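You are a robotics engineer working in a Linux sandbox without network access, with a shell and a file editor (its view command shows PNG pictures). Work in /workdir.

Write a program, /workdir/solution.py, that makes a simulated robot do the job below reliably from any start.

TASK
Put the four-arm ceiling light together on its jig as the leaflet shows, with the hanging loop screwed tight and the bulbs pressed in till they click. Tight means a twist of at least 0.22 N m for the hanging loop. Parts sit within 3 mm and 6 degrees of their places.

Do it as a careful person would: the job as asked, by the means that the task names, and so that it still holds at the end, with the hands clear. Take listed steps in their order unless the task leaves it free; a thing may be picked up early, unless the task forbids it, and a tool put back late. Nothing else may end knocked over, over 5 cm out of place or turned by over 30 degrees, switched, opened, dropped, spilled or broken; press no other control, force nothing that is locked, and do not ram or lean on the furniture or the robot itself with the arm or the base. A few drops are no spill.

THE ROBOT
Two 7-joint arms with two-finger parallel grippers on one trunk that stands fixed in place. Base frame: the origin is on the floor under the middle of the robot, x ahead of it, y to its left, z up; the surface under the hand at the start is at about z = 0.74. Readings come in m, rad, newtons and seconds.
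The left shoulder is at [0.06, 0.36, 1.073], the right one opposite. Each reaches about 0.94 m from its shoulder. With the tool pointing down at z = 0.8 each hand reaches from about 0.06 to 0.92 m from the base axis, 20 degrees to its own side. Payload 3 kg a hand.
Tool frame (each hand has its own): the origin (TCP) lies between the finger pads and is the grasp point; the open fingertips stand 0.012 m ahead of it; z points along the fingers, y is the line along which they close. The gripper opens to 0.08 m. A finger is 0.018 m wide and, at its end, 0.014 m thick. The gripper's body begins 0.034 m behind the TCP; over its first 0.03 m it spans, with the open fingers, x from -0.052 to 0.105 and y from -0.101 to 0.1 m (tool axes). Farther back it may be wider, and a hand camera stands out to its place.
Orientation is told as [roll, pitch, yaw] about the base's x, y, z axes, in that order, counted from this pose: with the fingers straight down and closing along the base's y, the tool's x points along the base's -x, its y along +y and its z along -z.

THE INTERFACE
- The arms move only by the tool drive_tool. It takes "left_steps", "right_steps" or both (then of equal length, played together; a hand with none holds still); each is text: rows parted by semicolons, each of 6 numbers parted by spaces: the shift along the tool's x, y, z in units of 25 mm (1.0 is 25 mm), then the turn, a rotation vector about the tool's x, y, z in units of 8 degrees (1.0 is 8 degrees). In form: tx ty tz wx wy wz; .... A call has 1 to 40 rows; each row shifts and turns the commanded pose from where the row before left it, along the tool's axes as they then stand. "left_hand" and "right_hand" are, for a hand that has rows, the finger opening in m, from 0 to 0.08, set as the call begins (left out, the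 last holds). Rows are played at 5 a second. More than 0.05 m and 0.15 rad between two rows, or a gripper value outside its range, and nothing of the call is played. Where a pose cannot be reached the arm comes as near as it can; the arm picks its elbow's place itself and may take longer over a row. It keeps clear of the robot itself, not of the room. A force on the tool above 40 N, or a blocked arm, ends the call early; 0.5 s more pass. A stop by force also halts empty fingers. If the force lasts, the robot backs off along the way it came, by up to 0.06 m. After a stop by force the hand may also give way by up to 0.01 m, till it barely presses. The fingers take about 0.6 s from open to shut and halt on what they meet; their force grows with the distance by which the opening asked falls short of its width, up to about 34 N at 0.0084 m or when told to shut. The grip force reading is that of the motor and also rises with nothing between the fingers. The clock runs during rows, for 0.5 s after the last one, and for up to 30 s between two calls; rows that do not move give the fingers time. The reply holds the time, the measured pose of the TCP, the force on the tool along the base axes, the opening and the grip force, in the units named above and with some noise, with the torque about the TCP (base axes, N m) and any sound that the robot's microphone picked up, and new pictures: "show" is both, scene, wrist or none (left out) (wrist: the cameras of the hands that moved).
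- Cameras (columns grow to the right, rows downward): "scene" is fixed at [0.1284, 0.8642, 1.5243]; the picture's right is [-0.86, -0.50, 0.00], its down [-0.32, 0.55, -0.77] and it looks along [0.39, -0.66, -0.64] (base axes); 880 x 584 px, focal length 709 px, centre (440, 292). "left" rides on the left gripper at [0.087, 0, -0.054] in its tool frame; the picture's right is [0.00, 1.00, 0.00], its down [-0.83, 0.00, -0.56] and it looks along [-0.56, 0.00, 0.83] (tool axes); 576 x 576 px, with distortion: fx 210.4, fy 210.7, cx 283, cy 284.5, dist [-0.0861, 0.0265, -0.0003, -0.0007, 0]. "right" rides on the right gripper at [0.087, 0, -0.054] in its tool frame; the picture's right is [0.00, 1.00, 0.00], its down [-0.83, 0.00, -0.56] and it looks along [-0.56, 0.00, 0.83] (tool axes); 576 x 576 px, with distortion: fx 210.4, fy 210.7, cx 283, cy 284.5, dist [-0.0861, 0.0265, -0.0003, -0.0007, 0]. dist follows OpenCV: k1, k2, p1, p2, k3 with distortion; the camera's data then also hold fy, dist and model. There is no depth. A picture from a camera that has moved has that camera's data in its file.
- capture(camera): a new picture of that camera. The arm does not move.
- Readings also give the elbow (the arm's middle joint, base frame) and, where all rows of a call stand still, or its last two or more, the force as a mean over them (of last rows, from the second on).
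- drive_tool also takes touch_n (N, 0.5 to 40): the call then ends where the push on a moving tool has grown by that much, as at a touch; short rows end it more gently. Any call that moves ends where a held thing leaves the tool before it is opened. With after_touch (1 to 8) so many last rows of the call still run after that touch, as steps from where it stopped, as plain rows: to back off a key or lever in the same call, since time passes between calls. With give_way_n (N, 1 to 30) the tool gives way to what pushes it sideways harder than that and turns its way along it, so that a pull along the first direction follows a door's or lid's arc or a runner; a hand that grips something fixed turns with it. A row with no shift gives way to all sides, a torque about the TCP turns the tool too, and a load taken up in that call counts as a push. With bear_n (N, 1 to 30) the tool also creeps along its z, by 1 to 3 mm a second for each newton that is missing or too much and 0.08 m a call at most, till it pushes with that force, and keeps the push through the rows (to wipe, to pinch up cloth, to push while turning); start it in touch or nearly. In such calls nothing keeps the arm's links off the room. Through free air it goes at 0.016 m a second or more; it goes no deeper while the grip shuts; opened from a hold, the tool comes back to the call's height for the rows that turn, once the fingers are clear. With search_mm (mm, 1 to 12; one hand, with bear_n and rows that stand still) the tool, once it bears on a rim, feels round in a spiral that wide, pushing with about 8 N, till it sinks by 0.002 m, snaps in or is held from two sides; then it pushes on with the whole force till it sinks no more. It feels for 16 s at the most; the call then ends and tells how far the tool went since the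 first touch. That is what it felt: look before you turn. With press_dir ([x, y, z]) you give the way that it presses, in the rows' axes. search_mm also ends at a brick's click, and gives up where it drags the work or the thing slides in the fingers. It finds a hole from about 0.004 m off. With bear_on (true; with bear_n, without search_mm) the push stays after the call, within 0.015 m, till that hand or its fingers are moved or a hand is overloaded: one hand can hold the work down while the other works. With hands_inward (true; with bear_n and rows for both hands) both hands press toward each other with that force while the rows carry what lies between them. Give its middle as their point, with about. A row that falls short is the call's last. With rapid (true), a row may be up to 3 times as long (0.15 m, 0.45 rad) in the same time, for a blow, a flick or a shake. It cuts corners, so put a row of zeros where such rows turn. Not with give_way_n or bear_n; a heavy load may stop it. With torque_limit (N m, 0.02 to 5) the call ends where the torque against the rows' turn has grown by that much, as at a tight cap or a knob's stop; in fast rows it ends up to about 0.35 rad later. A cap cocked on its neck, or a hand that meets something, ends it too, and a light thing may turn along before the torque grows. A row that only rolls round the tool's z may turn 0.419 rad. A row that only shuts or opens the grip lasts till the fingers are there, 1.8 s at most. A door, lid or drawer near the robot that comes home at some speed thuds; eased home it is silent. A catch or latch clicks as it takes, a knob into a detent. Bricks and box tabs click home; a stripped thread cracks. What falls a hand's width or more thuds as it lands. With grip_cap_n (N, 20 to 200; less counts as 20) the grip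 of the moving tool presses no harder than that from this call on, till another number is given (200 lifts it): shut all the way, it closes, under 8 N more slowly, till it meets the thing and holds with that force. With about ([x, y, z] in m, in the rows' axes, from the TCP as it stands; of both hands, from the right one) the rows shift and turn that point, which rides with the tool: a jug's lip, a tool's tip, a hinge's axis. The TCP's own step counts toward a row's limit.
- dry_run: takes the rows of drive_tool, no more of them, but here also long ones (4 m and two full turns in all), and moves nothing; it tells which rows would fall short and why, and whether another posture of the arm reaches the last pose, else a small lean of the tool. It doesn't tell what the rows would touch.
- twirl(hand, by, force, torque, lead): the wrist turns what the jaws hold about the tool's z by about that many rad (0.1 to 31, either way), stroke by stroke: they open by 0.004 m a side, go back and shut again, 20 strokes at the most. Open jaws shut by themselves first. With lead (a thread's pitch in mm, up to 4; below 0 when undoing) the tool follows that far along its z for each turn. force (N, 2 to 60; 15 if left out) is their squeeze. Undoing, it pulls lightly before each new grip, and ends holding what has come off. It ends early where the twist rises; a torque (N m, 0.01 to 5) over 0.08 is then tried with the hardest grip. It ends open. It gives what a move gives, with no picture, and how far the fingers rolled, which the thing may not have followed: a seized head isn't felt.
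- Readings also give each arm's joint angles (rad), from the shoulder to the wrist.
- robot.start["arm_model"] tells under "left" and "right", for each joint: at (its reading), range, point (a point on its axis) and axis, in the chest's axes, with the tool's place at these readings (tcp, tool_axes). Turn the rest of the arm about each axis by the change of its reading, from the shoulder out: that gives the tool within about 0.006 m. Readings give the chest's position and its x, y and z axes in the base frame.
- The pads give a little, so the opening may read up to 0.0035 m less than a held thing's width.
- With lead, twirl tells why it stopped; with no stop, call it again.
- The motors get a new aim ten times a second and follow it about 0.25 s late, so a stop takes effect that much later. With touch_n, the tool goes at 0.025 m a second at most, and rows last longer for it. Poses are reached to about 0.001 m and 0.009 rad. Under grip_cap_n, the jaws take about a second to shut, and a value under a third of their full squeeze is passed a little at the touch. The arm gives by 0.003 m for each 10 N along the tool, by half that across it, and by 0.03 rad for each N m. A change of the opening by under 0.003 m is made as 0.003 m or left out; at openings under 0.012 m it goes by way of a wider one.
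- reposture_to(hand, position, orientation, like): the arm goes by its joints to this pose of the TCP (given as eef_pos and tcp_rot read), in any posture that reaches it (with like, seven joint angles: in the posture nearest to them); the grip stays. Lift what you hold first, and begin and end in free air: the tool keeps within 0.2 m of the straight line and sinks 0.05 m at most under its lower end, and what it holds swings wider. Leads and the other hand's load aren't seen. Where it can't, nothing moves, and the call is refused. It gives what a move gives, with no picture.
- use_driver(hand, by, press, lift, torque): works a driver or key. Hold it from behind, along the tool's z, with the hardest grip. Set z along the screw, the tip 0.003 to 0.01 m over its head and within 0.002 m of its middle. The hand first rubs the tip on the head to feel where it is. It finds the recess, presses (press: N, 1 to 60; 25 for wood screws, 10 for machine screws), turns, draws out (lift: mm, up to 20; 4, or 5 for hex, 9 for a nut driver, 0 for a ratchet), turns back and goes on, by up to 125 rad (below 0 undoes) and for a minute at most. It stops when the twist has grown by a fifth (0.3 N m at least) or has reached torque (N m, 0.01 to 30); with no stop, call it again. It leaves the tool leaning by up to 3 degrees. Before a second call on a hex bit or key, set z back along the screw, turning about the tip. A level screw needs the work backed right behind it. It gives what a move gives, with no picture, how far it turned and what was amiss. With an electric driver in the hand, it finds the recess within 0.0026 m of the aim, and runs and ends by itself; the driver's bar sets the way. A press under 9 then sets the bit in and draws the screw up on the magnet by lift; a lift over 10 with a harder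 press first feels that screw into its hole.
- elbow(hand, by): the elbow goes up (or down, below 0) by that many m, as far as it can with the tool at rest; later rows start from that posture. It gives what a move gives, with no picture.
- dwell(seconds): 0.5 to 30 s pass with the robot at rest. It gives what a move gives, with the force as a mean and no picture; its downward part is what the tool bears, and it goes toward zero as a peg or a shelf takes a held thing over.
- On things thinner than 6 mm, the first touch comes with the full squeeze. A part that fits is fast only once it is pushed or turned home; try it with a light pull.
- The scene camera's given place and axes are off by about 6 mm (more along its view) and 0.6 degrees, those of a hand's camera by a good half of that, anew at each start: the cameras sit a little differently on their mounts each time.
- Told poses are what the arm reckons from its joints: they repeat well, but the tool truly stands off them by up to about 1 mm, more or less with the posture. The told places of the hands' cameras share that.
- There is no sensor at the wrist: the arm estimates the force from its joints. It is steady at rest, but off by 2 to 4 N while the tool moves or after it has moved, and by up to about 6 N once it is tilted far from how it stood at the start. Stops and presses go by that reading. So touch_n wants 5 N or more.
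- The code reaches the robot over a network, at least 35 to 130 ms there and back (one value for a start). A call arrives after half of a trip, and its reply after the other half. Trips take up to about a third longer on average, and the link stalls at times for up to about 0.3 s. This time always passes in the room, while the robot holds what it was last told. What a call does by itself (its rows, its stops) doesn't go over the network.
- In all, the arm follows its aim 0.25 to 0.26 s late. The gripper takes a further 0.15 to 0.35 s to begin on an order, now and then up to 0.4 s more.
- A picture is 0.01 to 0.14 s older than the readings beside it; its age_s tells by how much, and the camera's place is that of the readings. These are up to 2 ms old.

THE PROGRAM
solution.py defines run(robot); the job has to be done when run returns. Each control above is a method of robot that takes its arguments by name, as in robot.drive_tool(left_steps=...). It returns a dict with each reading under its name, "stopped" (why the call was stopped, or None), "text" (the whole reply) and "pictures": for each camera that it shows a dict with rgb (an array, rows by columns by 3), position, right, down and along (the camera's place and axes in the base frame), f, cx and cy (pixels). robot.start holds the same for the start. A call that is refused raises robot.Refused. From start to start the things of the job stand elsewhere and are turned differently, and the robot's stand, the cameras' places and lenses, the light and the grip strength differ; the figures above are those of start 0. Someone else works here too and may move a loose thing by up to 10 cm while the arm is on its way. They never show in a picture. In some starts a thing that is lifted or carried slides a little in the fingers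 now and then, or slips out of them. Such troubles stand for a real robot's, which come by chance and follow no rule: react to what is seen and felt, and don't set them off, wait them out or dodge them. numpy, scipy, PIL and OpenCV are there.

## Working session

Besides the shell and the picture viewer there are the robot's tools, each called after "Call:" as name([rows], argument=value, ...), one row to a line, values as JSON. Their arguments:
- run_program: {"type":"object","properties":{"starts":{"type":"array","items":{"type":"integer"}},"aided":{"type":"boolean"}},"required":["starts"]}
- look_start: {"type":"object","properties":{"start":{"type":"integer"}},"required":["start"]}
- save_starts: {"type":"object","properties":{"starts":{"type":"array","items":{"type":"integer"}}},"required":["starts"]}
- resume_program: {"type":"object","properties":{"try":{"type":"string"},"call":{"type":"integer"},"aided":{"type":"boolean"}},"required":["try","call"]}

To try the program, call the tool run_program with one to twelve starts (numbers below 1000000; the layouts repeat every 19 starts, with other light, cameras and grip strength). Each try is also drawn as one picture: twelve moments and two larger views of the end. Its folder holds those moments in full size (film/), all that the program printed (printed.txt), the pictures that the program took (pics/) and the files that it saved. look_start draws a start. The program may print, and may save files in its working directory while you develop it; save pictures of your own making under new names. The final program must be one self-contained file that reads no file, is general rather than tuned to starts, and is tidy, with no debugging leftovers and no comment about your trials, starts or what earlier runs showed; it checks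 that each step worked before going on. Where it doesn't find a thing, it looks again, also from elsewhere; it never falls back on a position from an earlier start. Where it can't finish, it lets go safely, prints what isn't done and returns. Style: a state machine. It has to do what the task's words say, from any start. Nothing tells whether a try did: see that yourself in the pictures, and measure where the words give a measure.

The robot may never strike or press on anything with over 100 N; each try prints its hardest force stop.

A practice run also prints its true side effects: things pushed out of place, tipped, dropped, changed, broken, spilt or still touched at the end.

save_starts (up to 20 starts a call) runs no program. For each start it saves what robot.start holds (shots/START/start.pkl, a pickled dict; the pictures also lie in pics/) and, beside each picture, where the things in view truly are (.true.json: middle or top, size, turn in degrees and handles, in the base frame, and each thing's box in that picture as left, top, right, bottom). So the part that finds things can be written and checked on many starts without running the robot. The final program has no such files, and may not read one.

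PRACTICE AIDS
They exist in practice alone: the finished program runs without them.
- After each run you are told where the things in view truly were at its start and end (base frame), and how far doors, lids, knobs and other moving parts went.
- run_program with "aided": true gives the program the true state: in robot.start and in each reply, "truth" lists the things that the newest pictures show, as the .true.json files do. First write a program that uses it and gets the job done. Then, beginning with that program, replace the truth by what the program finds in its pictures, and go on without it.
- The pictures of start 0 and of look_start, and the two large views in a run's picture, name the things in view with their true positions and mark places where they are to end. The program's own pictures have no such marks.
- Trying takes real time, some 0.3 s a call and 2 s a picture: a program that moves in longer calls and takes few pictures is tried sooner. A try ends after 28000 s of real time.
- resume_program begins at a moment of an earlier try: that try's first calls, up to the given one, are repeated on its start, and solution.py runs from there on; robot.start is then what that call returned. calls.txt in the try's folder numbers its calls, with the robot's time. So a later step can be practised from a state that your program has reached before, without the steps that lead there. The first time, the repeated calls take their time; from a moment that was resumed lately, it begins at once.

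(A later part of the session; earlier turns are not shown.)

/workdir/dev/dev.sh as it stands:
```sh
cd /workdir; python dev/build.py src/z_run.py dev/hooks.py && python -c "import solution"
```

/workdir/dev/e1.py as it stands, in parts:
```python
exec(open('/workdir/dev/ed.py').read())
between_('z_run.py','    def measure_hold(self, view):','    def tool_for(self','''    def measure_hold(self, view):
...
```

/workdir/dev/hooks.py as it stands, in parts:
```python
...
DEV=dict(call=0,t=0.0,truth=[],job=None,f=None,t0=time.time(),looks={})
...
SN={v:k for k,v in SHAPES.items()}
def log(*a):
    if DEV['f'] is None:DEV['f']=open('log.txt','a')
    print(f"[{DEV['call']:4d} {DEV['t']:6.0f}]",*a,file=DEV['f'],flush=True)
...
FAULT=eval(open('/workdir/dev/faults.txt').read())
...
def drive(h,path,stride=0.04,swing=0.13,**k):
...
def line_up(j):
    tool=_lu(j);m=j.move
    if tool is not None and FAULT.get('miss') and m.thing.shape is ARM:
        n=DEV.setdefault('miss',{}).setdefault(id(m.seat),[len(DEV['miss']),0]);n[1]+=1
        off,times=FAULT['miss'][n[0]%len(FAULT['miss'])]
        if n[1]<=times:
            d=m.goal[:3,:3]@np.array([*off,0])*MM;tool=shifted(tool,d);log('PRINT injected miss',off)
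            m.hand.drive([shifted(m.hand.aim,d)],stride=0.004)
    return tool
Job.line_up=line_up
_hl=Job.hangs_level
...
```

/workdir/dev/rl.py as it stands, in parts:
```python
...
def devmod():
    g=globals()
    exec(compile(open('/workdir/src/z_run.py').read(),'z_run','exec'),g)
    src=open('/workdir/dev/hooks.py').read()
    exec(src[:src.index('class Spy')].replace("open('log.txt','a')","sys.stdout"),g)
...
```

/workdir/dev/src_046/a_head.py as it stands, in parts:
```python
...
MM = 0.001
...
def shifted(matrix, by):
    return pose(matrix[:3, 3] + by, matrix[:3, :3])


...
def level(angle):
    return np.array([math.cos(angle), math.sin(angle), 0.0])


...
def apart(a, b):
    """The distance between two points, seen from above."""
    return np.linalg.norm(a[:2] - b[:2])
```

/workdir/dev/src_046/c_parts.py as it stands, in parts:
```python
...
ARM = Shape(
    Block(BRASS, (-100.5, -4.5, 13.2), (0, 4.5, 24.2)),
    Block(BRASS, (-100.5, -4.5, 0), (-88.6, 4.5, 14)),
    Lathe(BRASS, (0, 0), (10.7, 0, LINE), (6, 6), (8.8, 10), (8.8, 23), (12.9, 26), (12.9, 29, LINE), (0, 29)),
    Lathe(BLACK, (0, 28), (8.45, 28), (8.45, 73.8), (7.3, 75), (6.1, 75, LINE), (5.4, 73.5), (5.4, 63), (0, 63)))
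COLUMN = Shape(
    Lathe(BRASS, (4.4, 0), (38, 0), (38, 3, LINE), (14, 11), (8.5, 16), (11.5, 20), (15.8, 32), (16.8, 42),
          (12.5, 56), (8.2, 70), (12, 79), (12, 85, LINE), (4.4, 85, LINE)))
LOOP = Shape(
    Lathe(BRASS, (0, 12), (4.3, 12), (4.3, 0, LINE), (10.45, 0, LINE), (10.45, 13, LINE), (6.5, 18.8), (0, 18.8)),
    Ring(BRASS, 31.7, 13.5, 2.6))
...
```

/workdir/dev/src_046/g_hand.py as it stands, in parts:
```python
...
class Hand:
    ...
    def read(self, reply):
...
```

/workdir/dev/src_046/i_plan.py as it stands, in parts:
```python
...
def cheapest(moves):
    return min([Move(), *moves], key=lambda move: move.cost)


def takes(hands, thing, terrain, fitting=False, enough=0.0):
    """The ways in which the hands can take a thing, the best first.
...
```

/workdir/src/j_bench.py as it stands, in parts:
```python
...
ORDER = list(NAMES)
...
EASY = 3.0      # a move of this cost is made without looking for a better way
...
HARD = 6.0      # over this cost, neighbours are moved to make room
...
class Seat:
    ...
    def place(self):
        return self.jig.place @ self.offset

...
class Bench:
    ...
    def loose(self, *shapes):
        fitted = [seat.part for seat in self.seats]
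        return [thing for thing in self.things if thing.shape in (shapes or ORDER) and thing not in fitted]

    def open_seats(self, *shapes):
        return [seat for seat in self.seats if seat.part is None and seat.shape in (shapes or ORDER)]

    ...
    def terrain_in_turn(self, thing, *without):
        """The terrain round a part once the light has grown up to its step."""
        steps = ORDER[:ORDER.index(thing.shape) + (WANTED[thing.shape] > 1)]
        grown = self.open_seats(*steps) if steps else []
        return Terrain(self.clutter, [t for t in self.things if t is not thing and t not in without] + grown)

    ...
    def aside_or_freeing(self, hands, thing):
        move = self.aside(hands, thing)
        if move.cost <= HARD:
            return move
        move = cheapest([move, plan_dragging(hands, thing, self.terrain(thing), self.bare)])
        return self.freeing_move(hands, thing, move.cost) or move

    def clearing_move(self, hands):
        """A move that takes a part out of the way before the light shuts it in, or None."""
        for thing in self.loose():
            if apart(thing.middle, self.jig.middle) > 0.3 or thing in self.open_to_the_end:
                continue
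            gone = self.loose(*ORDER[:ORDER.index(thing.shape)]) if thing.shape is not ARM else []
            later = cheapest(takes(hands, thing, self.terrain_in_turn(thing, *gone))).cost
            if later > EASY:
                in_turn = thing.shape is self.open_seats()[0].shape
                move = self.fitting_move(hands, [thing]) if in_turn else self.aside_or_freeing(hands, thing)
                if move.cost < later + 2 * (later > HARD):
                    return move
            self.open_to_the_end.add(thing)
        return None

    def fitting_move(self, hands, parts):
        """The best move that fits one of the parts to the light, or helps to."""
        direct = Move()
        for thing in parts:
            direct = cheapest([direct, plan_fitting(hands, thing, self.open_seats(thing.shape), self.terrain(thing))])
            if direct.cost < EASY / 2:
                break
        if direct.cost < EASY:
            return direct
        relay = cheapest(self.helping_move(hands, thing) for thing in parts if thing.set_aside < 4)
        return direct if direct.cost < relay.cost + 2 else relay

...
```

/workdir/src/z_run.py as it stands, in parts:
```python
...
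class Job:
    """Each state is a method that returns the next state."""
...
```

Call:
run_program(starts=[120,121,122,123], aided=true)

```text
start 120: the program ran to its end; ended at 1075 s after 380 calls; force stops 0; side effects: none; picture: runs/047_start120/film.png
truly, at the start (base frame, m): light arm middle [0.534, 0.514, 0.777], turned -33.0 degrees; glass dish middle [0.587, -0.252, 0.747], turned -112.0 degrees; candle tube middle [0.562, -0.126, 0.76], turned -157.0 degrees; light arm middle [0.46, 0.17, 0.777], turned 79.0 degrees; glass dish middle [0.353, -0.093, 0.747], turned -128.0 degrees; candle tube middle [0.843, -0.136, 0.76], turned 46.0 degrees; light arm middle [0.662, 0.358, 0.777], turned 167.0 degrees; glass dish middle [0.686, -0.067, 0.747], turned 99.0 degrees; candle tube middle [0.706, -0.293, 0.76], turned 115.0 degrees; light arm middle [0.539, 0.622, 0.777], turned -27.0 degrees; glass dish middle [0.925, -0.224, 0.747], turned -165.0 degrees; candle tube middle [0.509, -0.194, 0.76], turned 125.0 degrees; brass column middle [0.748, 0.562, 0.783], turned -47.0 degrees; candle bulb middle [0.652, 0.085, 0.752], turned 24.0 degrees; candle bulb middle [0.616, -0.026, 0.752], turned 3.0 degrees; candle bulb middle [0.386, 0.106, 0.752], turned 105.0 degrees
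truly, at the end (base frame, m): light arm middle [0.7, 0.13, 0.812], turned -45.0 degrees; light arm middle [0.601, 0.231, 0.812], turned 134.0 degrees; glass dish middle [0.568, 0.099, 0.811], turned -144.0 degrees; candle tube middle [0.843, -0.136, 0.76], turned 46.0 degrees; light arm middle [0.599, 0.13, 0.812], turned -136.0 degrees; glass dish middle [0.731, 0.097, 0.811], turned 130.0 degrees; light arm middle [0.7, 0.23, 0.812], turned 45.0 degrees; glass dish middle [0.569, 0.262, 0.811], turned 180.0 degrees; brass column middle [0.65, 0.18, 0.841], turned -77.0 degrees; candle bulb middle [0.501, -0.02, 0.752], turned -106.0 degrees; candle bulb middle [0.616, -0.026, 0.752], turned 3.0 degrees; candle bulb middle [0.386, 0.106, 0.752], turned 105.0 degrees; candle bulb middle [0.772, -0.108, 0.752], turned 47.0 degrees; hanging loop middle [0.65, 0.18, 0.908], turned -117.0 degrees; leaflet middle [0.885, 0.167, 0.873], turned -84.0 degrees
The arm is not seen on its seat.

start 121: the program ran to its end; ended at 1021 s after 352 calls; force stops 0; side effects: none; picture: runs/047_start121/film.png
truly, at the start (base frame, m): light arm middle [0.879, 0.335, 0.777], turned -29.0 degrees; glass dish middle [0.601, -0.169, 0.747], turned 112.0 degrees; candle tube middle [0.604, -0.241, 0.76], turned 82.0 degrees; light arm middle [0.664, 0.168, 0.777], turned -30.0 degrees; glass dish middle [0.566, -0.386, 0.747], turned 66.0 degrees; candle tube middle [0.817, -0.349, 0.76], turned 35.0 degrees; light arm middle [0.499, 0.055, 0.777], turned 27.0 degrees; glass dish middle [0.646, 0.057, 0.747], turned 130.0 degrees; candle tube middle [0.726, -0.2, 0.76], turned 8.0 degrees; light arm middle [0.485, 0.242, 0.777], turned 68.0 degrees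; glass dish middle [0.4, -0.107, 0.747], turned 125.0 degrees; candle tube middle [0.541, -0.058, 0.76], turned -111.0 degrees; brass column middle [0.701, 0.431, 0.783], turned -99.0 degrees; candle bulb middle [0.38, -0.275, 0.752], turned -62.0 degrees; candle bulb middle [0.901, -0.431, 0.752], turned 13.0 degrees; candle bulb middle [0.641, -0.5, 0.752], turned -2.0 degrees
truly, at the end (base frame, m): light arm middle [0.6, -0.069, 0.812], turned -135.0 degrees; glass dish middle [0.601, -0.169, 0.747], turned 112.0 degrees; candle tube middle [0.604, -0.241, 0.76], turned 82.0 degrees; light arm middle [0.701, 0.03, 0.812], turned 45.0 degrees; glass dish middle [0.566, -0.386, 0.747], turned 66.0 degrees; light arm middle [0.6, 0.031, 0.812], turned 135.0 degrees; glass dish middle [0.386, 0.282, 0.747], turned 28.0 degrees; candle tube middle [0.726, -0.2, 0.76], turned 8.0 degrees; light arm middle [0.699, -0.07, 0.812], turned -46.0 degrees; glass dish middle [0.4, -0.107, 0.747], turned 125.0 degrees; candle tube middle [0.699, -0.28, 0.76], turned 100.0 degrees; brass column middle [0.65, -0.02, 0.841], turned -144.0 degrees; candle bulb middle [0.38, -0.275, 0.752], turned -62.0 degrees; candle bulb middle [0.901, -0.431, 0.752], turned 13.0 degrees; candle bulb middle [0.641, -0.5, 0.752], turned -2.0 degrees; candle bulb middle [0.803, -0.467, 0.752], turned 124.0 degrees
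The arm is not seen on its seat.

start 122: the program ran to its end; ended at 1055 s after 359 calls; force stops 0; side effects: none; picture: runs/047_start122/film.png
truly, at the start (base frame, m): light arm middle [0.612, 0.243, 0.777], turned -22.0 degrees; glass dish middle [0.583, -0.095, 0.747], turned -5.0 degrees; candle tube middle [0.645, -0.024, 0.76], turned 150.0 degrees; light arm middle [0.782, 0.29, 0.777], turned -138.0 degrees; glass dish middle [0.665, -0.412, 0.747], turned 91.0 degrees; candle tube middle [0.587, -0.415, 0.76], turned 19.0 degrees; light arm middle [0.617, 0.368, 0.777], turned -119.0 degrees; glass dish middle [0.77, -0.054, 0.747], turned 99.0 degrees; candle tube middle [0.777, 0.114, 0.76], turned -104.0 degrees; light arm middle [0.558, 0.026, 0.777], turned 117.0 degrees; glass dish middle [0.65, -0.187, 0.747], turned -85.0 degrees; candle tube middle [0.747, -0.252, 0.76], turned -82.0 degrees; brass column middle [0.923, 0.41, 0.783], turned -39.0 degrees; candle bulb middle [0.492, -0.233, 0.752], turned -71.0 degrees; candle bulb middle [0.892, -0.385, 0.752], turned 103.0 degrees; candle bulb middle [0.815, -0.267, 0.752], turned 56.0 degrees
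truly, at the end (base frame, m): light arm middle [0.8, -0.02, 0.812], turned -45.0 degrees; glass dish middle [0.583, -0.095, 0.747], turned -5.0 degrees; candle tube middle [0.742, -0.121, 0.76], turned 150.0 degrees; light arm middle [0.8, 0.08, 0.812], turned 46.0 degrees; glass dish middle [0.665, -0.412, 0.747], turned 91.0 degrees; candle tube middle [0.587, -0.415, 0.76], turned 19.0 degrees; light arm middle [0.7, -0.019, 0.812], turned -135.0 degrees; glass dish middle [0.44, 0.259, 0.747], turned -171.0 degrees; candle tube middle [0.741, 0.381, 0.76], turned 76.0 degrees; light arm middle [0.7, 0.081, 0.812], turned 135.0 degrees; glass dish middle [0.65, -0.187, 0.747], turned -85.0 degrees; candle tube middle [0.747, -0.252, 0.76], turned -82.0 degrees; brass column middle [0.751, 0.03, 0.841], turned -24.0 degrees; candle bulb middle [0.492, -0.233, 0.752], turned -71.0 degrees; candle bulb middle [0.892, -0.385, 0.752], turned 103.0 degrees; candle bulb middle [0.815, -0.267, 0.752], turned 56.0 degrees
The arm is not seen on its seat.
The arm is not seen on its seat.

start 123: the program ran to its end; ended at 1111 s after 364 calls; force stops 0; side effects: none; picture: runs/047_start123/film.png
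truly, at the start (base frame, m): light arm middle [0.401, 0.179, 0.777], turned 161.0 degrees; glass dish middle [0.598, -0.28, 0.747], turned 137.0 degrees; candle tube middle [0.756, -0.129, 0.76], turned 24.0 degrees; light arm middle [0.564, 0.296, 0.777], turned 63.0 degrees; glass dish middle [0.884, -0.317, 0.747], turned -174.0 degrees; candle tube middle [0.598, 0.069, 0.76], turned -78.0 degrees; light arm middle [0.646, 0.255, 0.777], turned 76.0 degrees; glass dish middle [0.699, -0.253, 0.747], turned 83.0 degrees; candle tube middle [0.515, 0.091, 0.76], turned 142.0 degrees; light arm middle [0.849, 0.313, 0.777], turned 20.0 degrees; glass dish middle [0.412, -0.222, 0.747], turned -146.0 degrees; candle tube middle [0.467, -0.051, 0.76], turned -28.0 degrees; brass column middle [0.668, 0.077, 0.783], turned 86.0 degrees; candle bulb middle [0.812, -0.317, 0.752], turned -26.0 degrees; candle bulb middle [0.62, -0.383, 0.752], turned 153.0 degrees; candle bulb middle [0.486, -0.408, 0.752], turned 18.0 degrees
truly, at the end (base frame, m): light arm middle [0.7, -0.07, 0.812], turned -45.0 degrees; glass dish middle [0.598, -0.28, 0.747], turned 137.0 degrees; candle tube middle [0.462, -0.141, 0.76], turned -156.0 degrees; light arm middle [0.701, 0.03, 0.812], turned 44.0 degrees; glass dish middle [0.884, -0.317, 0.747], turned -174.0 degrees; candle tube middle [0.461, 0.239, 0.76], turned 73.0 degrees; light arm middle [0.6, 0.031, 0.812], turned 135.0 degrees; glass dish middle [0.699, -0.253, 0.747], turned 83.0 degrees; candle tube middle [0.515, 0.091, 0.76], turned 142.0 degrees; light arm middle [0.599, -0.069, 0.812], turned -136.0 degrees; glass dish middle [0.412, -0.222, 0.747], turned -146.0 degrees; candle tube middle [0.467, -0.051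, 0.76], turned -28.0 degrees; brass column middle [0.65, -0.02, 0.841], turned 127.0 degrees; candle bulb middle [0.812, -0.317, 0.752], turned -26.0 degrees; candle bulb middle [0.62, -0.383, 0.752], turned 153.0 degrees; candle bulb middle [0.486, -0.408, 0.752], turned 18.0 degrees
The arm is not seen on its seat.
```

```bash
cd /workdir && for s in 120 121 122 123; do echo == $s; grep -E "PRINT|level|MOVE.*ARM|SEARCH|SURVEY|SET_DOWN|hook out|ROUTE|!" runs/047_start$s/log.txt | cut -c1-150 | sed 's/  */ /g' | head -60; done | cut -c1-130
```

```text
== 120
[ 0 0] SURVEY
[ 52 238] SEARCH
[ 65 284] SET_DOWN
[ 71 293] MOVE left ARM [459.9 169.2 777.5] cost 0.5 along 66 aside 0 skew 0 pitch -20 open 31 yaw -165 -> SEAT [569.4 262.3 775. 
[ 82 325] PRINT injected miss (-4, 0)
[ 93 341] level True
[ 96 346] MOVE left ARM [534. 515.1 777.5] cost 0.5 along 66 aside 0 skew 0 pitch 20 open 31 yaw -15 -> SEAT [569.6 99.7 775. ] cp
[ 109 384] PRINT injected miss (-4, 0)
[ 113 389] level False
[ 113 389] PRINT injected blind
[ 116 393] NOTE hook out ERR [ 0.3 -0.9 1.1] tilt 14.1/14 dyaw 0.3
[ 116 393] PRINT The arm is not seen on its seat.
[ 116 393] SEARCH
[ 122 414] MOVE left ARM [601.3 133.2 826.2] cost 0.4 along 66 aside 0 skew 0 pitch 0 open 31 yaw -106 -> SEAT [732.2 99.9 775. ] 
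[ 134 454] PRINT injected miss (0, 3)
[ 137 458] level False
[ 145 473] level True
[ 148 477] MOVE left ARM [538.7 623.2 777.5] cost 0.5 along 66 aside 0 skew 0 pitch 0 open 31 yaw -90 -> SEAT [732. 262.5 775. ] c
[ 162 522] PRINT injected miss (-3, -2)
[ 175 544] level True
[ 178 548] MOVE left ARM [661.8 358.3 777.5] cost 0.5 along 66 aside 0 skew 0 pitch 0 open 31 yaw -165 -> SEAT [569.6 99.7 775. ] 
[ 190 586] PRINT injected miss (-4, 0)
[ 201 603] level True
[ 240 728] ! ['the left tool went since the first touch: [-0.0005, 0.0002, 0.0001]', 'stopped in row 2 (left hand): it sank and be
[ 277 816] ! ['stopped in row 17 (left hand): the torque grew by the amount asked; the commanded pose is now the measured one']
[ 288 837] ! ['stopped in row 7 (left hand): the torque grew by the amount asked; the commanded pose is now the measured one']
[ 314 899] ! ['stopped in row 11 (left hand): the torque grew by the amount asked; the commanded pose is now the measured one']
[ 315 900] ! ['stopped in row 3 (left hand): the torque grew by the amount asked; the commanded pose is now the measured one']
[ 316 902] ! ['stopped in row 3 (left hand): the torque grew by the amount asked; the commanded pose is now the measured one']
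== 121
[ 0 0] SURVEY
[ 50 230] SET_DOWN
[ 65 271] SET_DOWN
[ 71 280] MOVE right ARM [485.2 242.8 777.5] cost 0.4 along 66 aside 0 skew 0 pitch 0 open 31 yaw -255 -> SEAT [731.1 -99.7 775. ]
[ 84 326] PRINT injected miss (-4, 0)
[ 88 332] level False
[ 88 332] PRINT injected blind
[ 91 336] NOTE hook out ERR [-0.8 2.8 -0.8] tilt 18.2/19 dyaw -0.5
[ 91 336] PRINT The arm is not seen on its seat.
[ 91 336] SEARCH
[ 97 358] MOVE right ARM [700.3 -64.2 823.5] cost 0.4 along 66 aside 0 skew 0 pitch 0 open 31 yaw -0 -> SEAT [731.1 -99.7 775. ] c
[ 111 398] level True
[ 114 402] MOVE right ARM [498.8 56. 777.5] cost 0.5 along 66 aside 0 skew 0 pitch 0 open 31 yaw -30 -> SEAT [568.5 62.9 775. ] cp
[ 125 435] PRINT injected miss (-4, 0)
[ 133 448] PRINT injected miss (-4, 0)
[ 144 466] level True
[ 147 471] MOVE left ARM [664.6 168. 777.5] cost 0.6 along 66 aside 0 skew 0 pitch 0 open 31 yaw -60 -> SEAT [731.1 62.9 775. ] cp
[ 162 530] PRINT injected miss (0, 3)
[ 166 536] level False
[ 174 551] level True
[ 177 556] MOVE left ARM [880. 335.8 777.5] cost 1.7 along 66 aside 0 skew 0 pitch -35 open 31 yaw -45 -> SEAT [568.5 -99.7 775. ]
[ 190 599] PRINT injected miss (-3, -2)
[ 194 605] level False
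[ 198 622] SET_DOWN
[ 204 631] SEARCH
[ 211 658] MOVE left ARM [880. 336.1 777.5] cost 2.8 along 66 aside 0 skew 0 pitch -20 open 31 yaw 0 -> SEAT [568.5 -99.7 775. ] c
[ 227 722] level True
[ 294 900] ! ['stopped in row 4 (right hand): the torque grew by the amount asked; the commanded pose is now the measured one']
[ 340 1002] ! ['stopped in row 7 (right hand): the torque grew by the amount asked; the commanded pose is now the measured one']
[ 341 1003] ! ['stopped in row 2 (right hand): the torque grew by the amount asked; the commanded pose is now the measured one']
[ 342 1004] ! ['stopped in row 3 (right hand): the torque grew by the amount asked; the commanded pose is now the measured one']
== 122
[ 0 0] SURVEY
[ 51 229] SET_DOWN
[ 65 267] SET_DOWN
[ 85 344] SET_DOWN
[ 91 352] MOVE left ARM [617.1 367.6 777.5] cost 0.5 along 66 aside 0 skew 0 pitch 0 open 31 yaw -90 -> SEAT [669. -50.7 775. ] cp
[ 103 390] PRINT injected miss (-4, 0)
[ 107 396] level False
[ 107 396] PRINT injected blind
[ 110 401] NOTE hook out ERR [ 0.5 -0.2 0.2] tilt 13.9/14 dyaw 0.0
[ 110 401] PRINT The arm is not seen on its seat.
[ 110 401] SEARCH
[ 116 427] MOVE left ARM [700.3 -15.4 824.4] cost 0.3 along 66 aside 0 skew 0 pitch 0 open 31 yaw -106 -> SEAT [669. -50.7 775. ] 
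[ 130 462] level True
[ 133 466] MOVE left ARM [558.3 26.4 777.5] cost 0.5 along 66 aside 0 skew 0 pitch 0 open 31 yaw -120 -> SEAT [669.1 111.9 775. ] 
[ 144 498] PRINT injected miss (-4, 0)
[ 153 511] PRINT injected miss (-4, 0)
[ 165 528] level True
[ 168 532] MOVE left ARM [781.8 289.6 777.5] cost 0.5 along 66 aside 0 skew 0 pitch -20 open 31 yaw -165 -> SEAT [831.8 111.8 775.
[ 181 576] PRINT injected miss (0, 3)
[ 184 581] level True
[ 187 586] MOVE right ARM [612.5 243.5 777.5] cost 1.8 along 66 aside 0 skew 0 pitch -20 open 31 yaw 60 -> SEAT [831.7 -50.8 775. 
[ 204 661] PRINT injected miss (-3, -2)
[ 208 667] level True
[ 211 672] NOTE hook out ERR [-0. -0.6 0.4] tilt 13.5/13 dyaw -0.1
[ 211 672] PRINT The arm is not seen on its seat.
[ 211 672] SEARCH
[ 217 694] MOVE right ARM [797. -19.6 824.1] cost 0.7 along 66 aside 0 skew 0 pitch -20 open 31 yaw -16 -> SEAT [831.7 -50.8 775. 
[ 230 732] level True
[ 263 848] SET_DOWN
[ 353 1045] ! ['stopped in row 7 (left hand): the torque grew by the amount asked; the commanded pose is now the measured one']
[ 354 1048] ! ['stopped in row 6 (left hand): the torque grew by the amount asked; the commanded pose is now the measured one']
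[ 355 1049] ! ['stopped in row 3 (left hand): the torque grew by the amount asked; the commanded pose is now the measured one']
== 123
[ 0 0] SURVEY
[ 54 253] SET_DOWN
[ 73 326] SET_DOWN
[ 88 371] SET_DOWN
[ 94 379] MOVE left ARM [849.2 313.5 777.5] cost 1.3 along 66 aside 0 skew 0 pitch -20 open 31 yaw -30 -> SEAT [ 568.5 -100.8 775.
[ 110 445] PRINT injected miss (-4, 0)
[ 114 451] level False
[ 114 451] PRINT injected blind
[ 117 455] NOTE hook out ERR [ 1.4 -1.2 -0.3] tilt 18.1/21 dyaw -2.2
[ 117 455] PRINT The arm is not seen on its seat.
[ 117 455] SEARCH
[ 123 476] MOVE left ARM [603.2 -68.6 823.4] cost 0.5 along 66 aside 0 skew 0 pitch 20 open 31 yaw -90 -> SEAT [ 568.5 -100.8 775.
[ 136 512] level True
[ 139 517] MOVE left ARM [564.4 296.3 777.5] cost 0.5 along 66 aside 0 skew 0 pitch 0 open 31 yaw 30 -> SEAT [731. 62. 775.] cpu 0
[ 152 562] PRINT injected miss (-4, 0)
[ 156 568] level False
[ 162 580] PRINT injected miss (-4, 0)
[ 172 598] level True
[ 175 602] MOVE left ARM [401.3 179.1 777.5] cost 0.6 along 66 aside 0 skew 0 pitch -20 open 31 yaw -225 -> SEAT [ 731.1 -100.6 77
[ 189 657] PRINT injected miss (0, 3)
[ 192 662] level True
[ 195 666] MOVE left ARM [646.1 255.4 777.5] cost 0.5 along 66 aside 0 skew 0 pitch 0 open 31 yaw -45 -> SEAT [568.3 61.9 775. ] c
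[ 208 704] PRINT injected miss (-3, -2)
[ 219 721] level True
[ 253 850] SET_DOWN
[ 348 1084] ! ['stopped in row 8 (right hand): the torque grew by the amount asked; the commanded pose is now the measured one']
[ 349 1086] ! ['stopped in row 5 (right hand): the torque grew by the amount asked; the commanded pose is now the measured one']
[ 350 1087] ! ['stopped in row 2 (right hand): the torque grew by the amount asked; the commanded pose is now the measured one']
```

```bash
cd /workdir && cp -r src dev/src_047 && python - <<'E'
s=open('/workdir/dev/hooks.py').read()
s=s.replace("""    return tool
Job.line_up=line_up""","""    if tool is not None and FAULT.get('offs') and m.thing.shape is not ARM:
        n=DEV.setdefault('offs',collections.Counter());n[id(m.seat)]+=1
        rng=DEV.setdefault('rng2',np.random.default_rng(int(abs(j.bench.jig.place[:2,3].sum())*1e6)))
        if n[id(m.seat)]<=1 and rng.random()<(1 if m.thing.shape in (COLUMN,LOOP) else .6):
            d=level(rng.random()*7)*rng.uniform(*FAULT['offs'])*MM;tool=shifted(tool,d);log('PRINT injected off',SN[m.thing.shape],d*1e3)
            m.hand.drive([shifted(m.hand.aim,d)],stride=0.004)
    return tool
Job.line_up=line_up""")
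open('/workdir/dev/hooks.py','w').write(s)
E
echo "dict(offs=(2.5,6))" > dev/faults.txt; sh dev/dev.sh; cat dev/sum.py | head -40
```

```text
2829 lines
import sys,glob,re
v='-v' in sys.argv
for a in [a for a in sys.argv[1:] if a[0]!='-']:
  for d in sorted(glob.glob(f'/workdir/runs/{a}*' if 'start' not in a else f'/workdir/runs/{a}'),key=lambda d:int(d.split('start')[1])):
    try:L=open(d+'/log.txt').read().split('\n')
    except OSError:continue
    mv=[l for l in L if 'MOVE' in l]
    print('==',d.split('/')[-1],len(mv),'moves',sum('ASIDE' in l for l in mv),'aside',sum('snap' in l for l in L),'snaps',L[-2][:70])
    st='';cur='';shown=0
    for l in L:
        m=re.match(r'\[ *(\d+) +(\d+)\] (.*)',l)
        if not m:
            if l:print('      ',l[:160])
            continue
        c,t,b=m.groups();b=re.sub(r' +',' ',b.strip());show=False
        if b.isupper() and b.replace('_','').isalpha():
            show=(b=='SURVEY' and st!='') or (b=='SEARCH' and st not in('CARRY',)) or (b=='CHOOSE' and st in('APPROACH','GRASP')) or (b=='CARRY' and st in('INSERT','CARRY'));st=b
        elif b.startswith('MOVE'):
            cur=b;show=v
        elif b.startswith('!'):show='snap' not in b and b!="! ['heard: thud']" and 'sank' not in b and 'torque grew' not in b;b=re.sub(r"', 'stopped.*|; the comm.*|the (left|right) tool went since the first touch",'',b)[:110]
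        elif b.startswith(('PRINT','ROUTE','REFUSED','Traceback','NOTE')):show='put together' not in b and 'left the tool' not in b and 'tight True' not in b and 'slipped' not in b
        elif b.startswith('missing'):show='{} cal 2' not in b
        elif b.startswith(('support','hold','seat')):
            s=re.search(r'sup (\d\.\d+)|\] (\d\.\d+|None)',b);x=s.group(1) or s.group(2);show=(x=='None' or float(x)<0.42) and st not in('SEARCH','SURVEY')
        shown+=show
        if show and shown<(200 if v else 60):
            if cur and not v:print('   >',re.sub(r'(\d\d+)\.\d*',r'\1',re.sub(r' cpu.*| aside 0| skew 0| open \d+|MOVE ','',cur)));cur=''
            print('    ',c,st[:5].lower(),re.sub(r'(\d\d+)\.\d*',r'\1',b.replace('PRINT ','').replace('NOTE ',''))[:130])
```

Call:
run_program(starts=[124,125,126,127], aided=true)

```text
start 124: the program ran to its end; ended at 1876 s after 626 calls; force stops 0; side effects: none; picture: runs/048_start124/film.png
truly, at the start (base frame, m): light arm middle [0.716, 0.353, 0.777], turned -177.0 degrees; glass dish middle [0.599, -0.037, 0.747], turned -167.0 degrees; candle tube middle [0.771, -0.274, 0.76], turned 55.0 degrees; light arm middle [0.6, 0.06, 0.777], turned -12.0 degrees; glass dish middle [0.932, -0.383, 0.747], turned 28.0 degrees; candle tube middle [0.597, -0.337, 0.76], turned 125.0 degrees; light arm middle [0.778, 0.135, 0.777], turned 90.0 degrees; glass dish middle [0.511, -0.521, 0.747], turned -35.0 degrees; candle tube middle [0.662, -0.243, 0.76], turned 55.0 degrees; light arm middle [0.696, 0.206, 0.777], turned 88.0 degrees; glass dish middle [0.518, -0.164, 0.747], turned 73.0 degrees; candle tube middle [0.595, -0.172, 0.76], turned -89.0 degrees; brass column middle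 [0.575, 0.276, 0.783], turned 6.0 degrees; candle bulb middle [0.494, -0.266, 0.752], turned -54.0 degrees; candle bulb middle [0.534, -0.394, 0.752], turned 161.0 degrees; candle bulb middle [0.585, -0.267, 0.752], turned -136.0 degrees
truly, at the end (base frame, m): light arm middle [0.75, -0.121, 0.812], turned -45.0 degrees; glass dish middle [0.781, -0.152, 0.811], turned -83.0 degrees; candle tube middle [0.782, 0.012, 0.829], turned 70.0 degrees; light arm middle [0.75, -0.02, 0.812], turned 45.0 degrees; glass dish middle [0.782, 0.011, 0.811], turned 119.0 degrees; candle tube middle [0.618, 0.01, 0.829], turned 156.0 degrees; light arm middle [0.65, -0.12, 0.812], turned -136.0 degrees; glass dish middle [0.619, 0.009, 0.811], turned 73.0 degrees; candle tube middle [0.781, -0.152, 0.829], turned -95.0 degrees; light arm middle [0.65, -0.021, 0.812], turned 136.0 degrees; glass dish middle [0.618, -0.151, 0.811], turned -61.0 degrees; candle tube middle [0.618, -0.149, 0.829], turned 75.0 degrees; brass column middle [0.7, -0.07, 0.841], turned -130.0 degrees; candle bulb middle [0.618, -0.15, 0.868], turned -94.0 degrees; candle bulb middle [0.781, -0.152, 0.868], turned -135.0 degrees; candle bulb middle [0.618, 0.01, 0.868], turned 45.0 degrees
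The light is put together.

start 125: the program ran to its end; ended at 1814 s after 611 calls; force stops 0; side effects: none; picture: runs/048_start125/film.png
truly, at the start (base frame, m): light arm middle [0.738, 0.386, 0.777], turned -128.0 degrees; glass dish middle [0.523, 0.085, 0.747], turned -65.0 degrees; candle tube middle [0.562, -0.34, 0.76], turned -67.0 degrees; light arm middle [0.471, 0.186, 0.777], turned -15.0 degrees; glass dish middle [0.631, -0.203, 0.747], turned 158.0 degrees; candle tube middle [0.734, -0.19, 0.76], turned -66.0 degrees; light arm middle [0.638, 0.41, 0.777], turned -85.0 degrees; glass dish middle [0.538, -0.061, 0.747], turned -12.0 degrees; candle tube middle [0.622, -0.335, 0.76], turned 75.0 degrees; light arm middle [0.946, 0.213, 0.777], turned 177.0 degrees; glass dish middle [0.642, -0.103, 0.747], turned 170.0 degrees; candle tube middle [0.511, -0.364, 0.76], turned -78.0 degrees; brass column middle [0.657, 0.227, 0.783], turned 64.0 degrees; candle bulb middle [0.447, -0.139, 0.752], turned 175.0 degrees; candle bulb middle [0.555, -0.188, 0.752], turned 6.0 degrees; candle bulb middle [0.659, -0.483, 0.752], turned -133.0 degrees
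truly, at the end (base frame, m): light arm middle [0.701, 0.03, 0.812], turned 45.0 degrees; glass dish middle [0.571, 0.063, 0.811], turned -163.0 degrees; candle tube middle [0.57, -0.101, 0.829], turned -141.0 degrees; light arm middle [0.7, -0.07, 0.812], turned -45.0 degrees; glass dish middle [0.57, -0.101, 0.811], turned 69.0 degrees; candle tube middle [0.732, 0.061, 0.829], turned -35.0 degrees; light arm middle [0.6, -0.07, 0.812], turned -134.0 degrees; glass dish middle [0.731, -0.102, 0.811], turned 122.0 degrees; candle tube middle [0.73, -0.101, 0.829], turned -179.0 degrees; light arm middle [0.601, 0.031, 0.812], turned 134.0 degrees; glass dish middle [0.732, 0.061, 0.811], turned 179.0 degrees; candle tube middle [0.571, 0.063, 0.829], turned -92.0 degrees; brass column middle [0.649, -0.02, 0.841], turned 32.0 degrees; candle bulb middle [0.57, 0.062, 0.868], turned 44.0 degrees; candle bulb middle [0.57, -0.102, 0.868], turned -75.0 degrees; candle bulb middle [0.732, 0.06, 0.868], turned -113.0 degrees
The light is put together.

start 126: the program ran to its end; ended at 1779 s after 599 calls; force stops 0; side effects: none; picture: runs/048_start126/film.png
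truly, at the start (base frame, m): light arm middle [0.543, 0.134, 0.777], turned -101.0 degrees; glass dish middle [0.741, 0.005, 0.747], turned 75.0 degrees; candle tube middle [0.538, -0.079, 0.76], turned 67.0 degrees; light arm middle [0.468, -0.006, 0.777], turned 65.0 degrees; glass dish middle [0.462, -0.159, 0.747], turned 68.0 degrees; candle tube middle [0.599, -0.233, 0.76], turned 130.0 degrees; light arm middle [0.714, 0.277, 0.777], turned 52.0 degrees; glass dish middle [0.713, -0.151, 0.747], turned 7.0 degrees; candle tube middle [0.645, -0.332, 0.76], turned -95.0 degrees; light arm middle [0.602, 0.331, 0.777], turned 133.0 degrees; glass dish middle [0.844, -0.467, 0.747], turned 123.0 degrees; candle tube middle [0.584, -0.309, 0.76], turned 88.0 degrees; brass column middle [0.738, 0.44, 0.783], turned -35.0 degrees; candle bulb middle [0.515, -0.247, 0.752], turned -58.0 degrees; candle bulb middle [0.504, -0.364, 0.752], turned -45.0 degrees; candle bulb middle [0.842, -0.332, 0.752], turned -27.0 degrees
truly, at the end (base frame, m): light arm middle [0.6, -0.069, 0.812], turned -136.0 degrees; glass dish middle [0.73, -0.102, 0.811], turned 90.0 degrees; candle tube middle [0.732, 0.061, 0.829], turned 141.0 degrees; light arm middle [0.601, 0.031, 0.812], turned 134.0 degrees; glass dish middle [0.571, 0.063, 0.811], turned 111.0 degrees; candle tube middle [0.57, 0.063, 0.829], turned 130.0 degrees; light arm middle [0.699, -0.07, 0.812], turned -46.0 degrees; glass dish middle [0.732, 0.062, 0.811], turned 128.0 degrees; candle tube middle [0.568, -0.1, 0.829], turned -155.0 degrees; light arm middle [0.7, 0.03, 0.812], turned 45.0 degrees; glass dish middle [0.569, -0.1, 0.811], turned -72.0 degrees; candle tube middle [0.73, -0.102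, 0.829], turned 133.0 degrees; brass column middle [0.65, -0.02, 0.841], turned -85.0 degrees; candle bulb middle [0.73, -0.102, 0.868], turned -120.0 degrees; candle bulb middle [0.732, 0.061, 0.868], turned 120.0 degrees; candle bulb middle [0.57, 0.062, 0.868], turned 45.0 degrees
The light is put together.

start 127: the program ran to its end; ended at 1737 s after 553 calls; force stops 0; side effects: none; picture: runs/048_start127/film.png
truly, at the start (base frame, m): light arm middle [0.613, 0.445, 0.777], turned -122.0 degrees; glass dish middle [0.475, -0.264, 0.747], turned 80.0 degrees; candle tube middle [0.528, -0.33, 0.76], turned 6.0 degrees; light arm middle [0.493, 0.126, 0.777], turned 171.0 degrees; glass dish middle [0.51, -0.031, 0.747], turned -16.0 degrees; candle tube middle [0.791, 0.118, 0.76], turned 78.0 degrees; light arm middle [0.734, 0.207, 0.777], turned -71.0 degrees; glass dish middle [0.934, -0.245, 0.747], turned -52.0 degrees; candle tube middle [0.917, -0.351, 0.76], turned -73.0 degrees; light arm middle [0.734, 0.52, 0.777], turned -64.0 degrees; glass dish middle [0.705, -0.203, 0.747], turned -112.0 degrees; candle tube middle [0.574, -0.141, 0.76], turned 127.0 degrees; brass column middle [0.918, 0.379, 0.783], turned -41.0 degrees; candle bulb middle [0.693, -0.055, 0.752], turned 11.0 degrees; candle bulb middle [0.789, -0.075, 0.752], turned 59.0 degrees; candle bulb middle [0.654, -0.127, 0.752], turned 64.0 degrees
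truly, at the end (base frame, m): light arm middle [0.65, 0.03, 0.812], turned -134.0 degrees; glass dish middle [0.619, -0.001, 0.811], turned -58.0 degrees; candle tube middle [0.782, 0.0, 0.829], turned 171.0 degrees; light arm middle [0.75, 0.03, 0.812], turned -45.0 degrees; glass dish middle [0.783, 0.161, 0.811], turned -15.0 degrees; candle tube middle [0.791, 0.118, 0.76], turned 78.0 degrees; light arm middle [0.751, 0.13, 0.812], turned 45.0 degrees; glass dish middle [0.782, 0.0, 0.811], turned -95.0 degrees; candle tube middle [0.619, -0.001, 0.829], turned 17.0 degrees; light arm middle [0.651, 0.131, 0.812], turned 133.0 degrees; glass dish middle [0.621, 0.164, 0.811], turned 113.0 degrees; candle tube middle [0.621, 0.164, 0.829], turned -97.0 degrees; brass column middle [0.7, 0.08, 0.841], turned -119.0 degrees; candle bulb middle [0.693, -0.055, 0.752], turned 11.0 degrees; candle bulb middle [0.481, 0.24, 0.752], turned -165.0 degrees; candle bulb middle [0.654, -0.127, 0.752], turned 64.0 degrees
Not done: 1 x candle tube not fitted; 4 x bulb not fitted.
```

```bash
cd /workdir && grep -E "MOVE|SURVEY|SEARCH|missing|ROUTE|slipped|not seen|Not done|TUBE \[79" runs/048_start127/log.txt | sed 's/  */ /g; s/ aside 0 skew 0//; s/ cpu.*//' | cut -c1-140; python dev/sum.py 048_start124 048_start125 048_start126 | grep -v -E "injected|^   >" | cut -c1-120 | head -50
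```

```text
[ 0 0] SURVEY
[ 41 167] missing {} cal 2
[ 41 167] TUBE [791.2 116.6 760.6] 0.70 tilt 0
[ 41 167] MOVE left ARM [734. 205.2 777.5] cost 0.7 along 66 pitch 0 open 31 yaw -120 -> SEAT [781.3 160.6 775. ]
[ 61 257] MOVE right BULB [789.8 -75.8 751.8] cost 2.3 along 29 pitch 0 open 39 yaw -15 -> ASIDE [494.5 214.8 753.7]
[ 80 328] MOVE left ARM [613.1 443.6 777.5] cost 0.7 along 66 pitch -20 open 31 yaw -150 -> SEAT [618.8 -2.2 775. ]
[ 101 402] MOVE left ARM [733.4 518.3 777.5] cost 0.4 along 66 pitch 0 open 31 yaw -30 -> SEAT [618.7 160.5 775. ]
[ 119 449] MOVE left ARM [493.3 124.7 777.5] cost 0.6 along 66 pitch -20 open 31 yaw -165 -> SEAT [781.4 -2.1 775. ]
[ 136 499] MOVE left COLUMN [917.3 378.2 782.5] cost 0.9 along 79 pitch -35 open 38 yaw -30 -> SEAT [700. 79.2 799. ]
[ 156 556] MOVE left LOOP [813. 371.2 747.2] cost 1.8 along 8 pitch -20 open 35 yaw 22 -> ASIDE [751.6 380.2 752.7]
[ 164 578] SEARCH
[ 171 612] missing {} cal 2
[ 171 612] MOVE left LOOP [813.1 371.6 747.6] cost 1.8 along 8 pitch 20 open 35 yaw -158 -> ASIDE [751.6 380.2 752.7]
[ 179 634] SEARCH
[ 185 660] missing {} cal 2
[ 185 660] MOVE left LOOP [813.3 371.2 747.5] cost 1.7 along 8 pitch 45 open 35 yaw -157 -> ASIDE [740. 436.7 752.7]
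[ 200 707] MOVE left LOOP [739.2 459.8 747.2] cost 0.3 along 8 pitch 45 open 35 yaw 90 -> SEAT [700. 79.2 890.5]
[ 306 948] MOVE left DISH [509.8 -31.9 747.1] cost 0.5 along 17 pitch 0 open 71 yaw 0 -> SEAT [781.3 160.6 804. ]
[ 323 995] MOVE left DISH [ 475.9 -265.2 747.1] cost 0.5 along 17 pitch 0 open 71 yaw -180 -> SEAT [618.8 -2.2 804. ]
[ 341 1041] MOVE right DISH [ 705.4 -204. 747.1] cost 0.7 along 17 pitch 0 open 71 yaw -255 -> SEAT [618.7 160.5 804. ]
[ 367 1126] MOVE right TUBE [ 917.6 -352.1 760.6] cost 1.8 along 34 pitch 35 open 38 yaw -210 -> ASIDE [ 620. -260. 740.]
[ 382 1180] MOVE right DISH [ 934.6 -246.2 747.1] cost 5.2 along 0 pitch 35 open 71 yaw -165 -> ASIDE [ 480. -220. 740.]
[ 398 1233] MOVE right DISH [ 480.3 -219.9 747.1] cost 0.7 along 17 pitch 20 open 71 yaw 60 -> SEAT [781.4 -2.1 804. ]
[ 425 1296] SEARCH
[ 432 1325] support TUBE [791.5 117. 760.6] 0.69 ERR [ 0.5 -1. 0.5] tilt 0.0/0
[ 432 1325] missing {} cal 2
[ 432 1325] MOVE right DISH [ 479.8 -219.3 747.1] cost 0.7 along 17 pitch 20 open 71 yaw 90 -> SEAT [781.4 -2.1 804. ]
[ 449 1378] MOVE right TUBE [ 574.6 -141.7 760.6] cost 0.5 along 34 pitch 20 open 38 yaw 30 -> SEAT [618.7 160.5 808. ]
[ 470 1432] MOVE right TUBE [ 527.6 -330.1 760.6] cost 0.5 along 34 pitch 20 open 38 yaw 0 -> SEAT [781.4 -2.1 808. ]
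[ 491 1494] MOVE right TUBE [ 621. -259.9 760.6] cost 0.5 along 34 pitch 20 open 38 yaw 15 -> SEAT [618.8 -2.2 808. ]
[ 507 1535] SURVEY
[ 547 1696] support TUBE [791.4 116.8 760.6] 0.67 ERR [ 0.4 -1.2 0.5] tilt 0.0/0
[ 547 1696] missing {} cal 2
[ 547 1696] TUBE [791.4 116.8 760.6] 0.70 tilt 0
[ 553 1737] PRINT Not done: 1 x candle tube not fitted; 4 x bulb not fitted.
== 048_start124 23 moves 5 aside 4 snaps [ 626   1876] END real 1339 cpu 108 mem 297
     50 set_d hold True sup 0.38 moved [2.1 0.2 2.4] [ 0.1 1.7 -0. ] ERR [ 1.9 -0.9 3. ] tilt 1.7/1
     58 appro support TUBE [ 663 -242 760] None ERR [1. 0.9 0.5] tilt 0.0/0
     175 inser ! [': [-0.0056, -0.0006, -0.0806]']
     410 appro support BULB [ 584 -265 752] None ERR [0.5 1.1 0.7] tilt 93/94
     499 inser ! [': [0.001, -0.0003, 0.0]']
== 048_start125 25 moves 7 aside 4 snaps [ 611   1814] END real 1272 cpu 136 mem 305
     40 surve tumbled LOOP 16 (array([677, 39, 752]), np.float64(0.5), '') cpu 10
     307 inser hold True sup 0.41 moved [ 0. -0.6 2. ] [-0. 0.2 -0. ] ERR [ 1. -0.4 0.5] tilt 0.2/0
     522 set_d support BULB [ 441 -139 752 ] 0.39 ERR [3.9 2.5 0.1] tilt 93/94
== 048_start126 23 moves 4 aside 3 snaps [ 599   1779] END real 1215 cpu 109 mem 302
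     149 inser ! [': [-0.0023, -0.0013, -0.0005]']
     188 inser ! [': [0.0003, 0.0041, -0.0804]']
     382 searc SEARCH
     388 searc found TUBE [375 274 760] 0.7 ERR [-0.4 0.7 0.5] tilt 0.0/0
     468 appro support BULB [ 504 -364 752] None ERR [0.6 0.7 0.2] tilt 93/94
     475 inser hold True sup 0.40 moved [-0.7 -0.1 0.1] [ 0.2 -0.7 -0. ] ERR [ 54 145 144] tilt 0.5/94
     478 inser hold True sup 0.41 moved [-0.4 -0.2 0.3] [ 0.1 -0.6 -0. ] ERR [ 52 148 133 ] tilt 0.6/94
```

View /workdir/runs/048_start127/film.png

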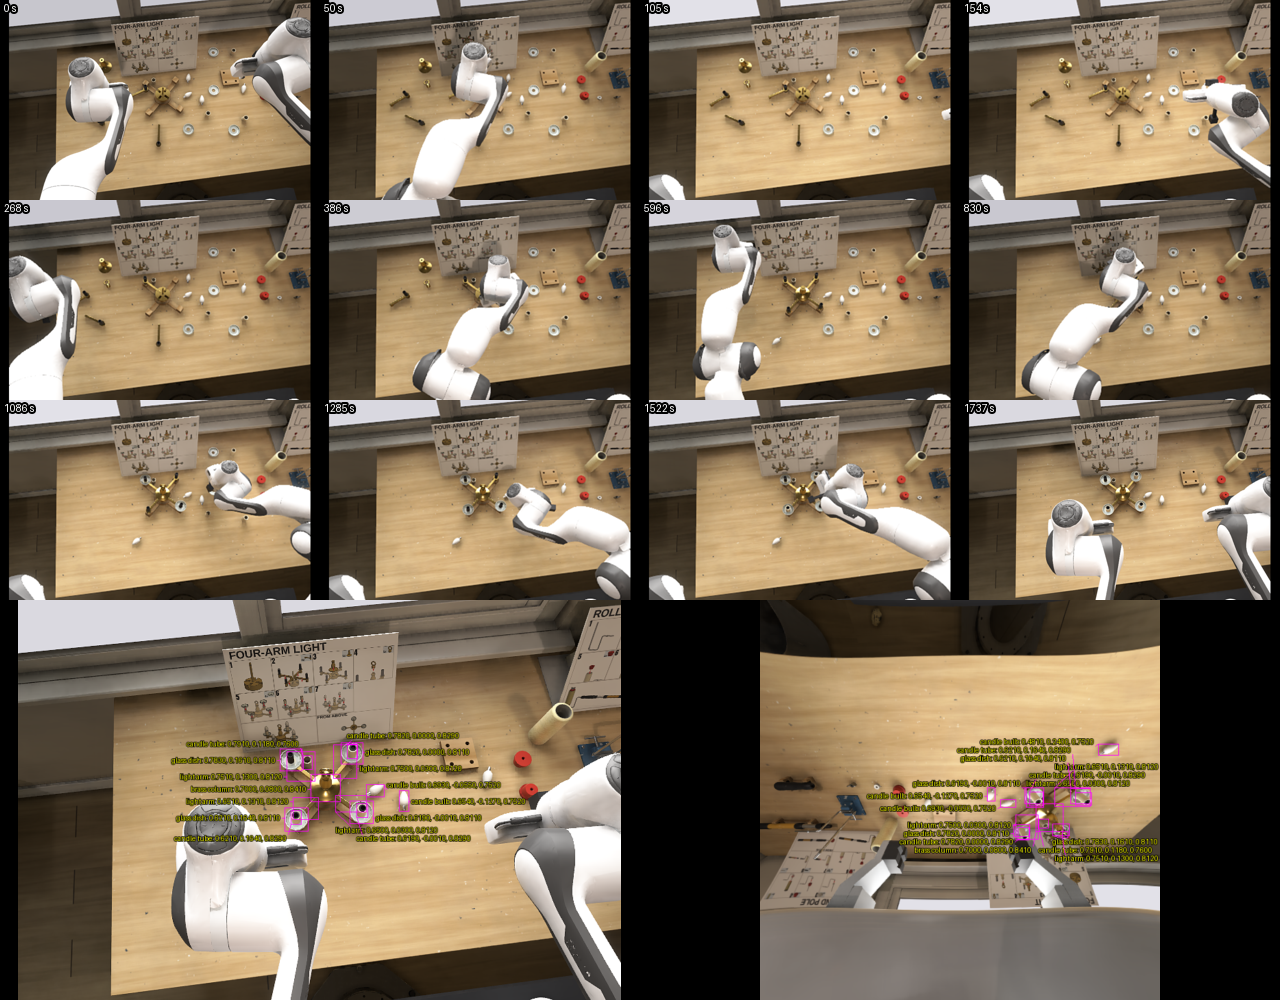

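```bash
cd /workdir && python - <<'E'
exec(open('dev/ed.py').read())
s=open('src/j_bench.py').read()
a=s.index('    def clearing_move(self, hands):');b=s.index('    def fitting_move(self, hands, parts):')
s=s[:a]+'''    def threatened(self, hands):
        """The parts that the light will shut in, those of its last steps first, each with the cost of taking it then."""
        found = []
        for thing in sorted(self.loose(), key=lambda thing: -ORDER.index(thing.shape)):
            if apart(thing.middle, self.jig.middle) < 0.3 and thing not in self.open_to_the_end:
                gone = self.loose(*ORDER[:ORDER.index(thing.shape)]) if thing.shape is not ARM else []
                later = cheapest(takes(hands, thing, self.terrain_in_turn(thing, *gone))).cost
                if later > EASY:
                    found.append((thing, later))
                else:
                    self.open_to_the_end.add(thing)
        return found

    def clearing_move(self, hands):
        """A move that takes a part out of the way before the light shuts it in, or None.

        Only the last of them may go straight to its seat, where it could shut in the others."""
        threatened = self.threatened(hands)
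        for thing, later in threatened:
            in_turn = thing is threatened[-1][0] and thing.shape is self.open_seats()[0].shape
            move = self.fitting_move(hands, [thing]) if in_turn else self.aside_or_freeing(hands, thing)
            if move.cost < later + 2 * (later > HARD):
                return move
            if later < np.inf:
                self.open_to_the_end.add(thing)
        return None

'''+s[b:]
open('src/j_bench.py','w').write(s)
E
cat dev/t24.py dev/both.sh
```

```text
exec(open('/workdir/dev/t23.py').read().split("if __name__")[0])
exec(open('/workdir/src/z_run.py').read())
for n in map(int,sys.argv[1:]):
    hands,b=world(n);out=[];ex=[];hs=[];hs0=[];t0=time.process_time();tr=0
    for k in range(40):
        if not b.open_seats():break
        m=b.clearing_move(hands) or b.fitting_move(hands)
        if not m.thing:out.append('STUCK');break
        if route(m.hand.chain,m.hand.parking,m.grip.backed_off(m.tool,HOVER),b.terrain(),finger_points(m.grip.opening)) is None:out.append('NOAPPROACH')
        if isinstance(m.grip,Drag):out.append(tell(m));m.thing.place=m.goal;continue
        ter=b.terrain(m.thing);hold=m.hold
        near=np.vstack([finger_points(round(m.grip.width,3)),apply(hold,m.thing.shape.points[::2])])
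        st=shifted(m.tool,Z*.035);end=shifted(m.goal@inverse(hold),Z*(ENTRY[m.thing.shape]+.018 if m.seat else .03))
        t1=time.process_time()
        p=ROUTE(m.hand.chain,st,end,ter,near,b.jig.middle) if 'ROUTE' in globals() else route(m.hand.chain,st,end,ter,near)
        if p is None:out.append('NOROUTE')
        else:
            q=lowered(m.hand,p,ter,near);tr+=time.process_time()-t1
            for path,H in ((p,hs0),(q,hs)):
                P=np.array(stepped([st,*path],.022,.13))[:20];H.append(np.mean(carried(P,near)[...,2].min(1)-BENCH))
            r=np.array([apart(apply(T@hold,m.thing.shape.middle),b.jig.middle) for T in P])
            if m.seat and m.thing.shape is not ARM:ex.append((m.thing.shape in (COLUMN,LOOP),np.sum(r<.105)/20))
            Q=np.array(stepped([st,*q],.008,.05));room=ter.room(carried(Q,near))[12:-12];body=crowding(Q,ter)[12:-12]
            if len(room) and (room.min()<.006 or body.max()>1):out.append(f'TIGHT{room.min()*1e3:.0f}/{body.max():.1f}')
        out.append(tell(m));m.thing.place=m.goal
        if m.seat:m.seat.part=m.thing
        else:m.thing.set_aside+=1
    ex=np.array(ex)
    print(n,'cpu',round(time.process_time()-t0),round(tr),'h %.0f->%.0f'%(np.mean(hs0)*1e3,np.mean(hs)*1e3),'exp %.2f %.2f'%(ex[ex[:,0]==1,1].mean(),ex[ex[:,0]==0,1].mean()),*[o for o in out if len(o)>5 or o=='STUCK'],flush=True)
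export OPENBLAS_NUM_THREADS=1; python $1 1 2 3 4 5 6 7 8 9 > /tmp/a.txt 2>&1 & python $1 10 11 12 13 14 15 16 17 18 19 >/tmp/b.txt 2>&1; wait; cat /tmp/a.txt /tmp/b.txt
```

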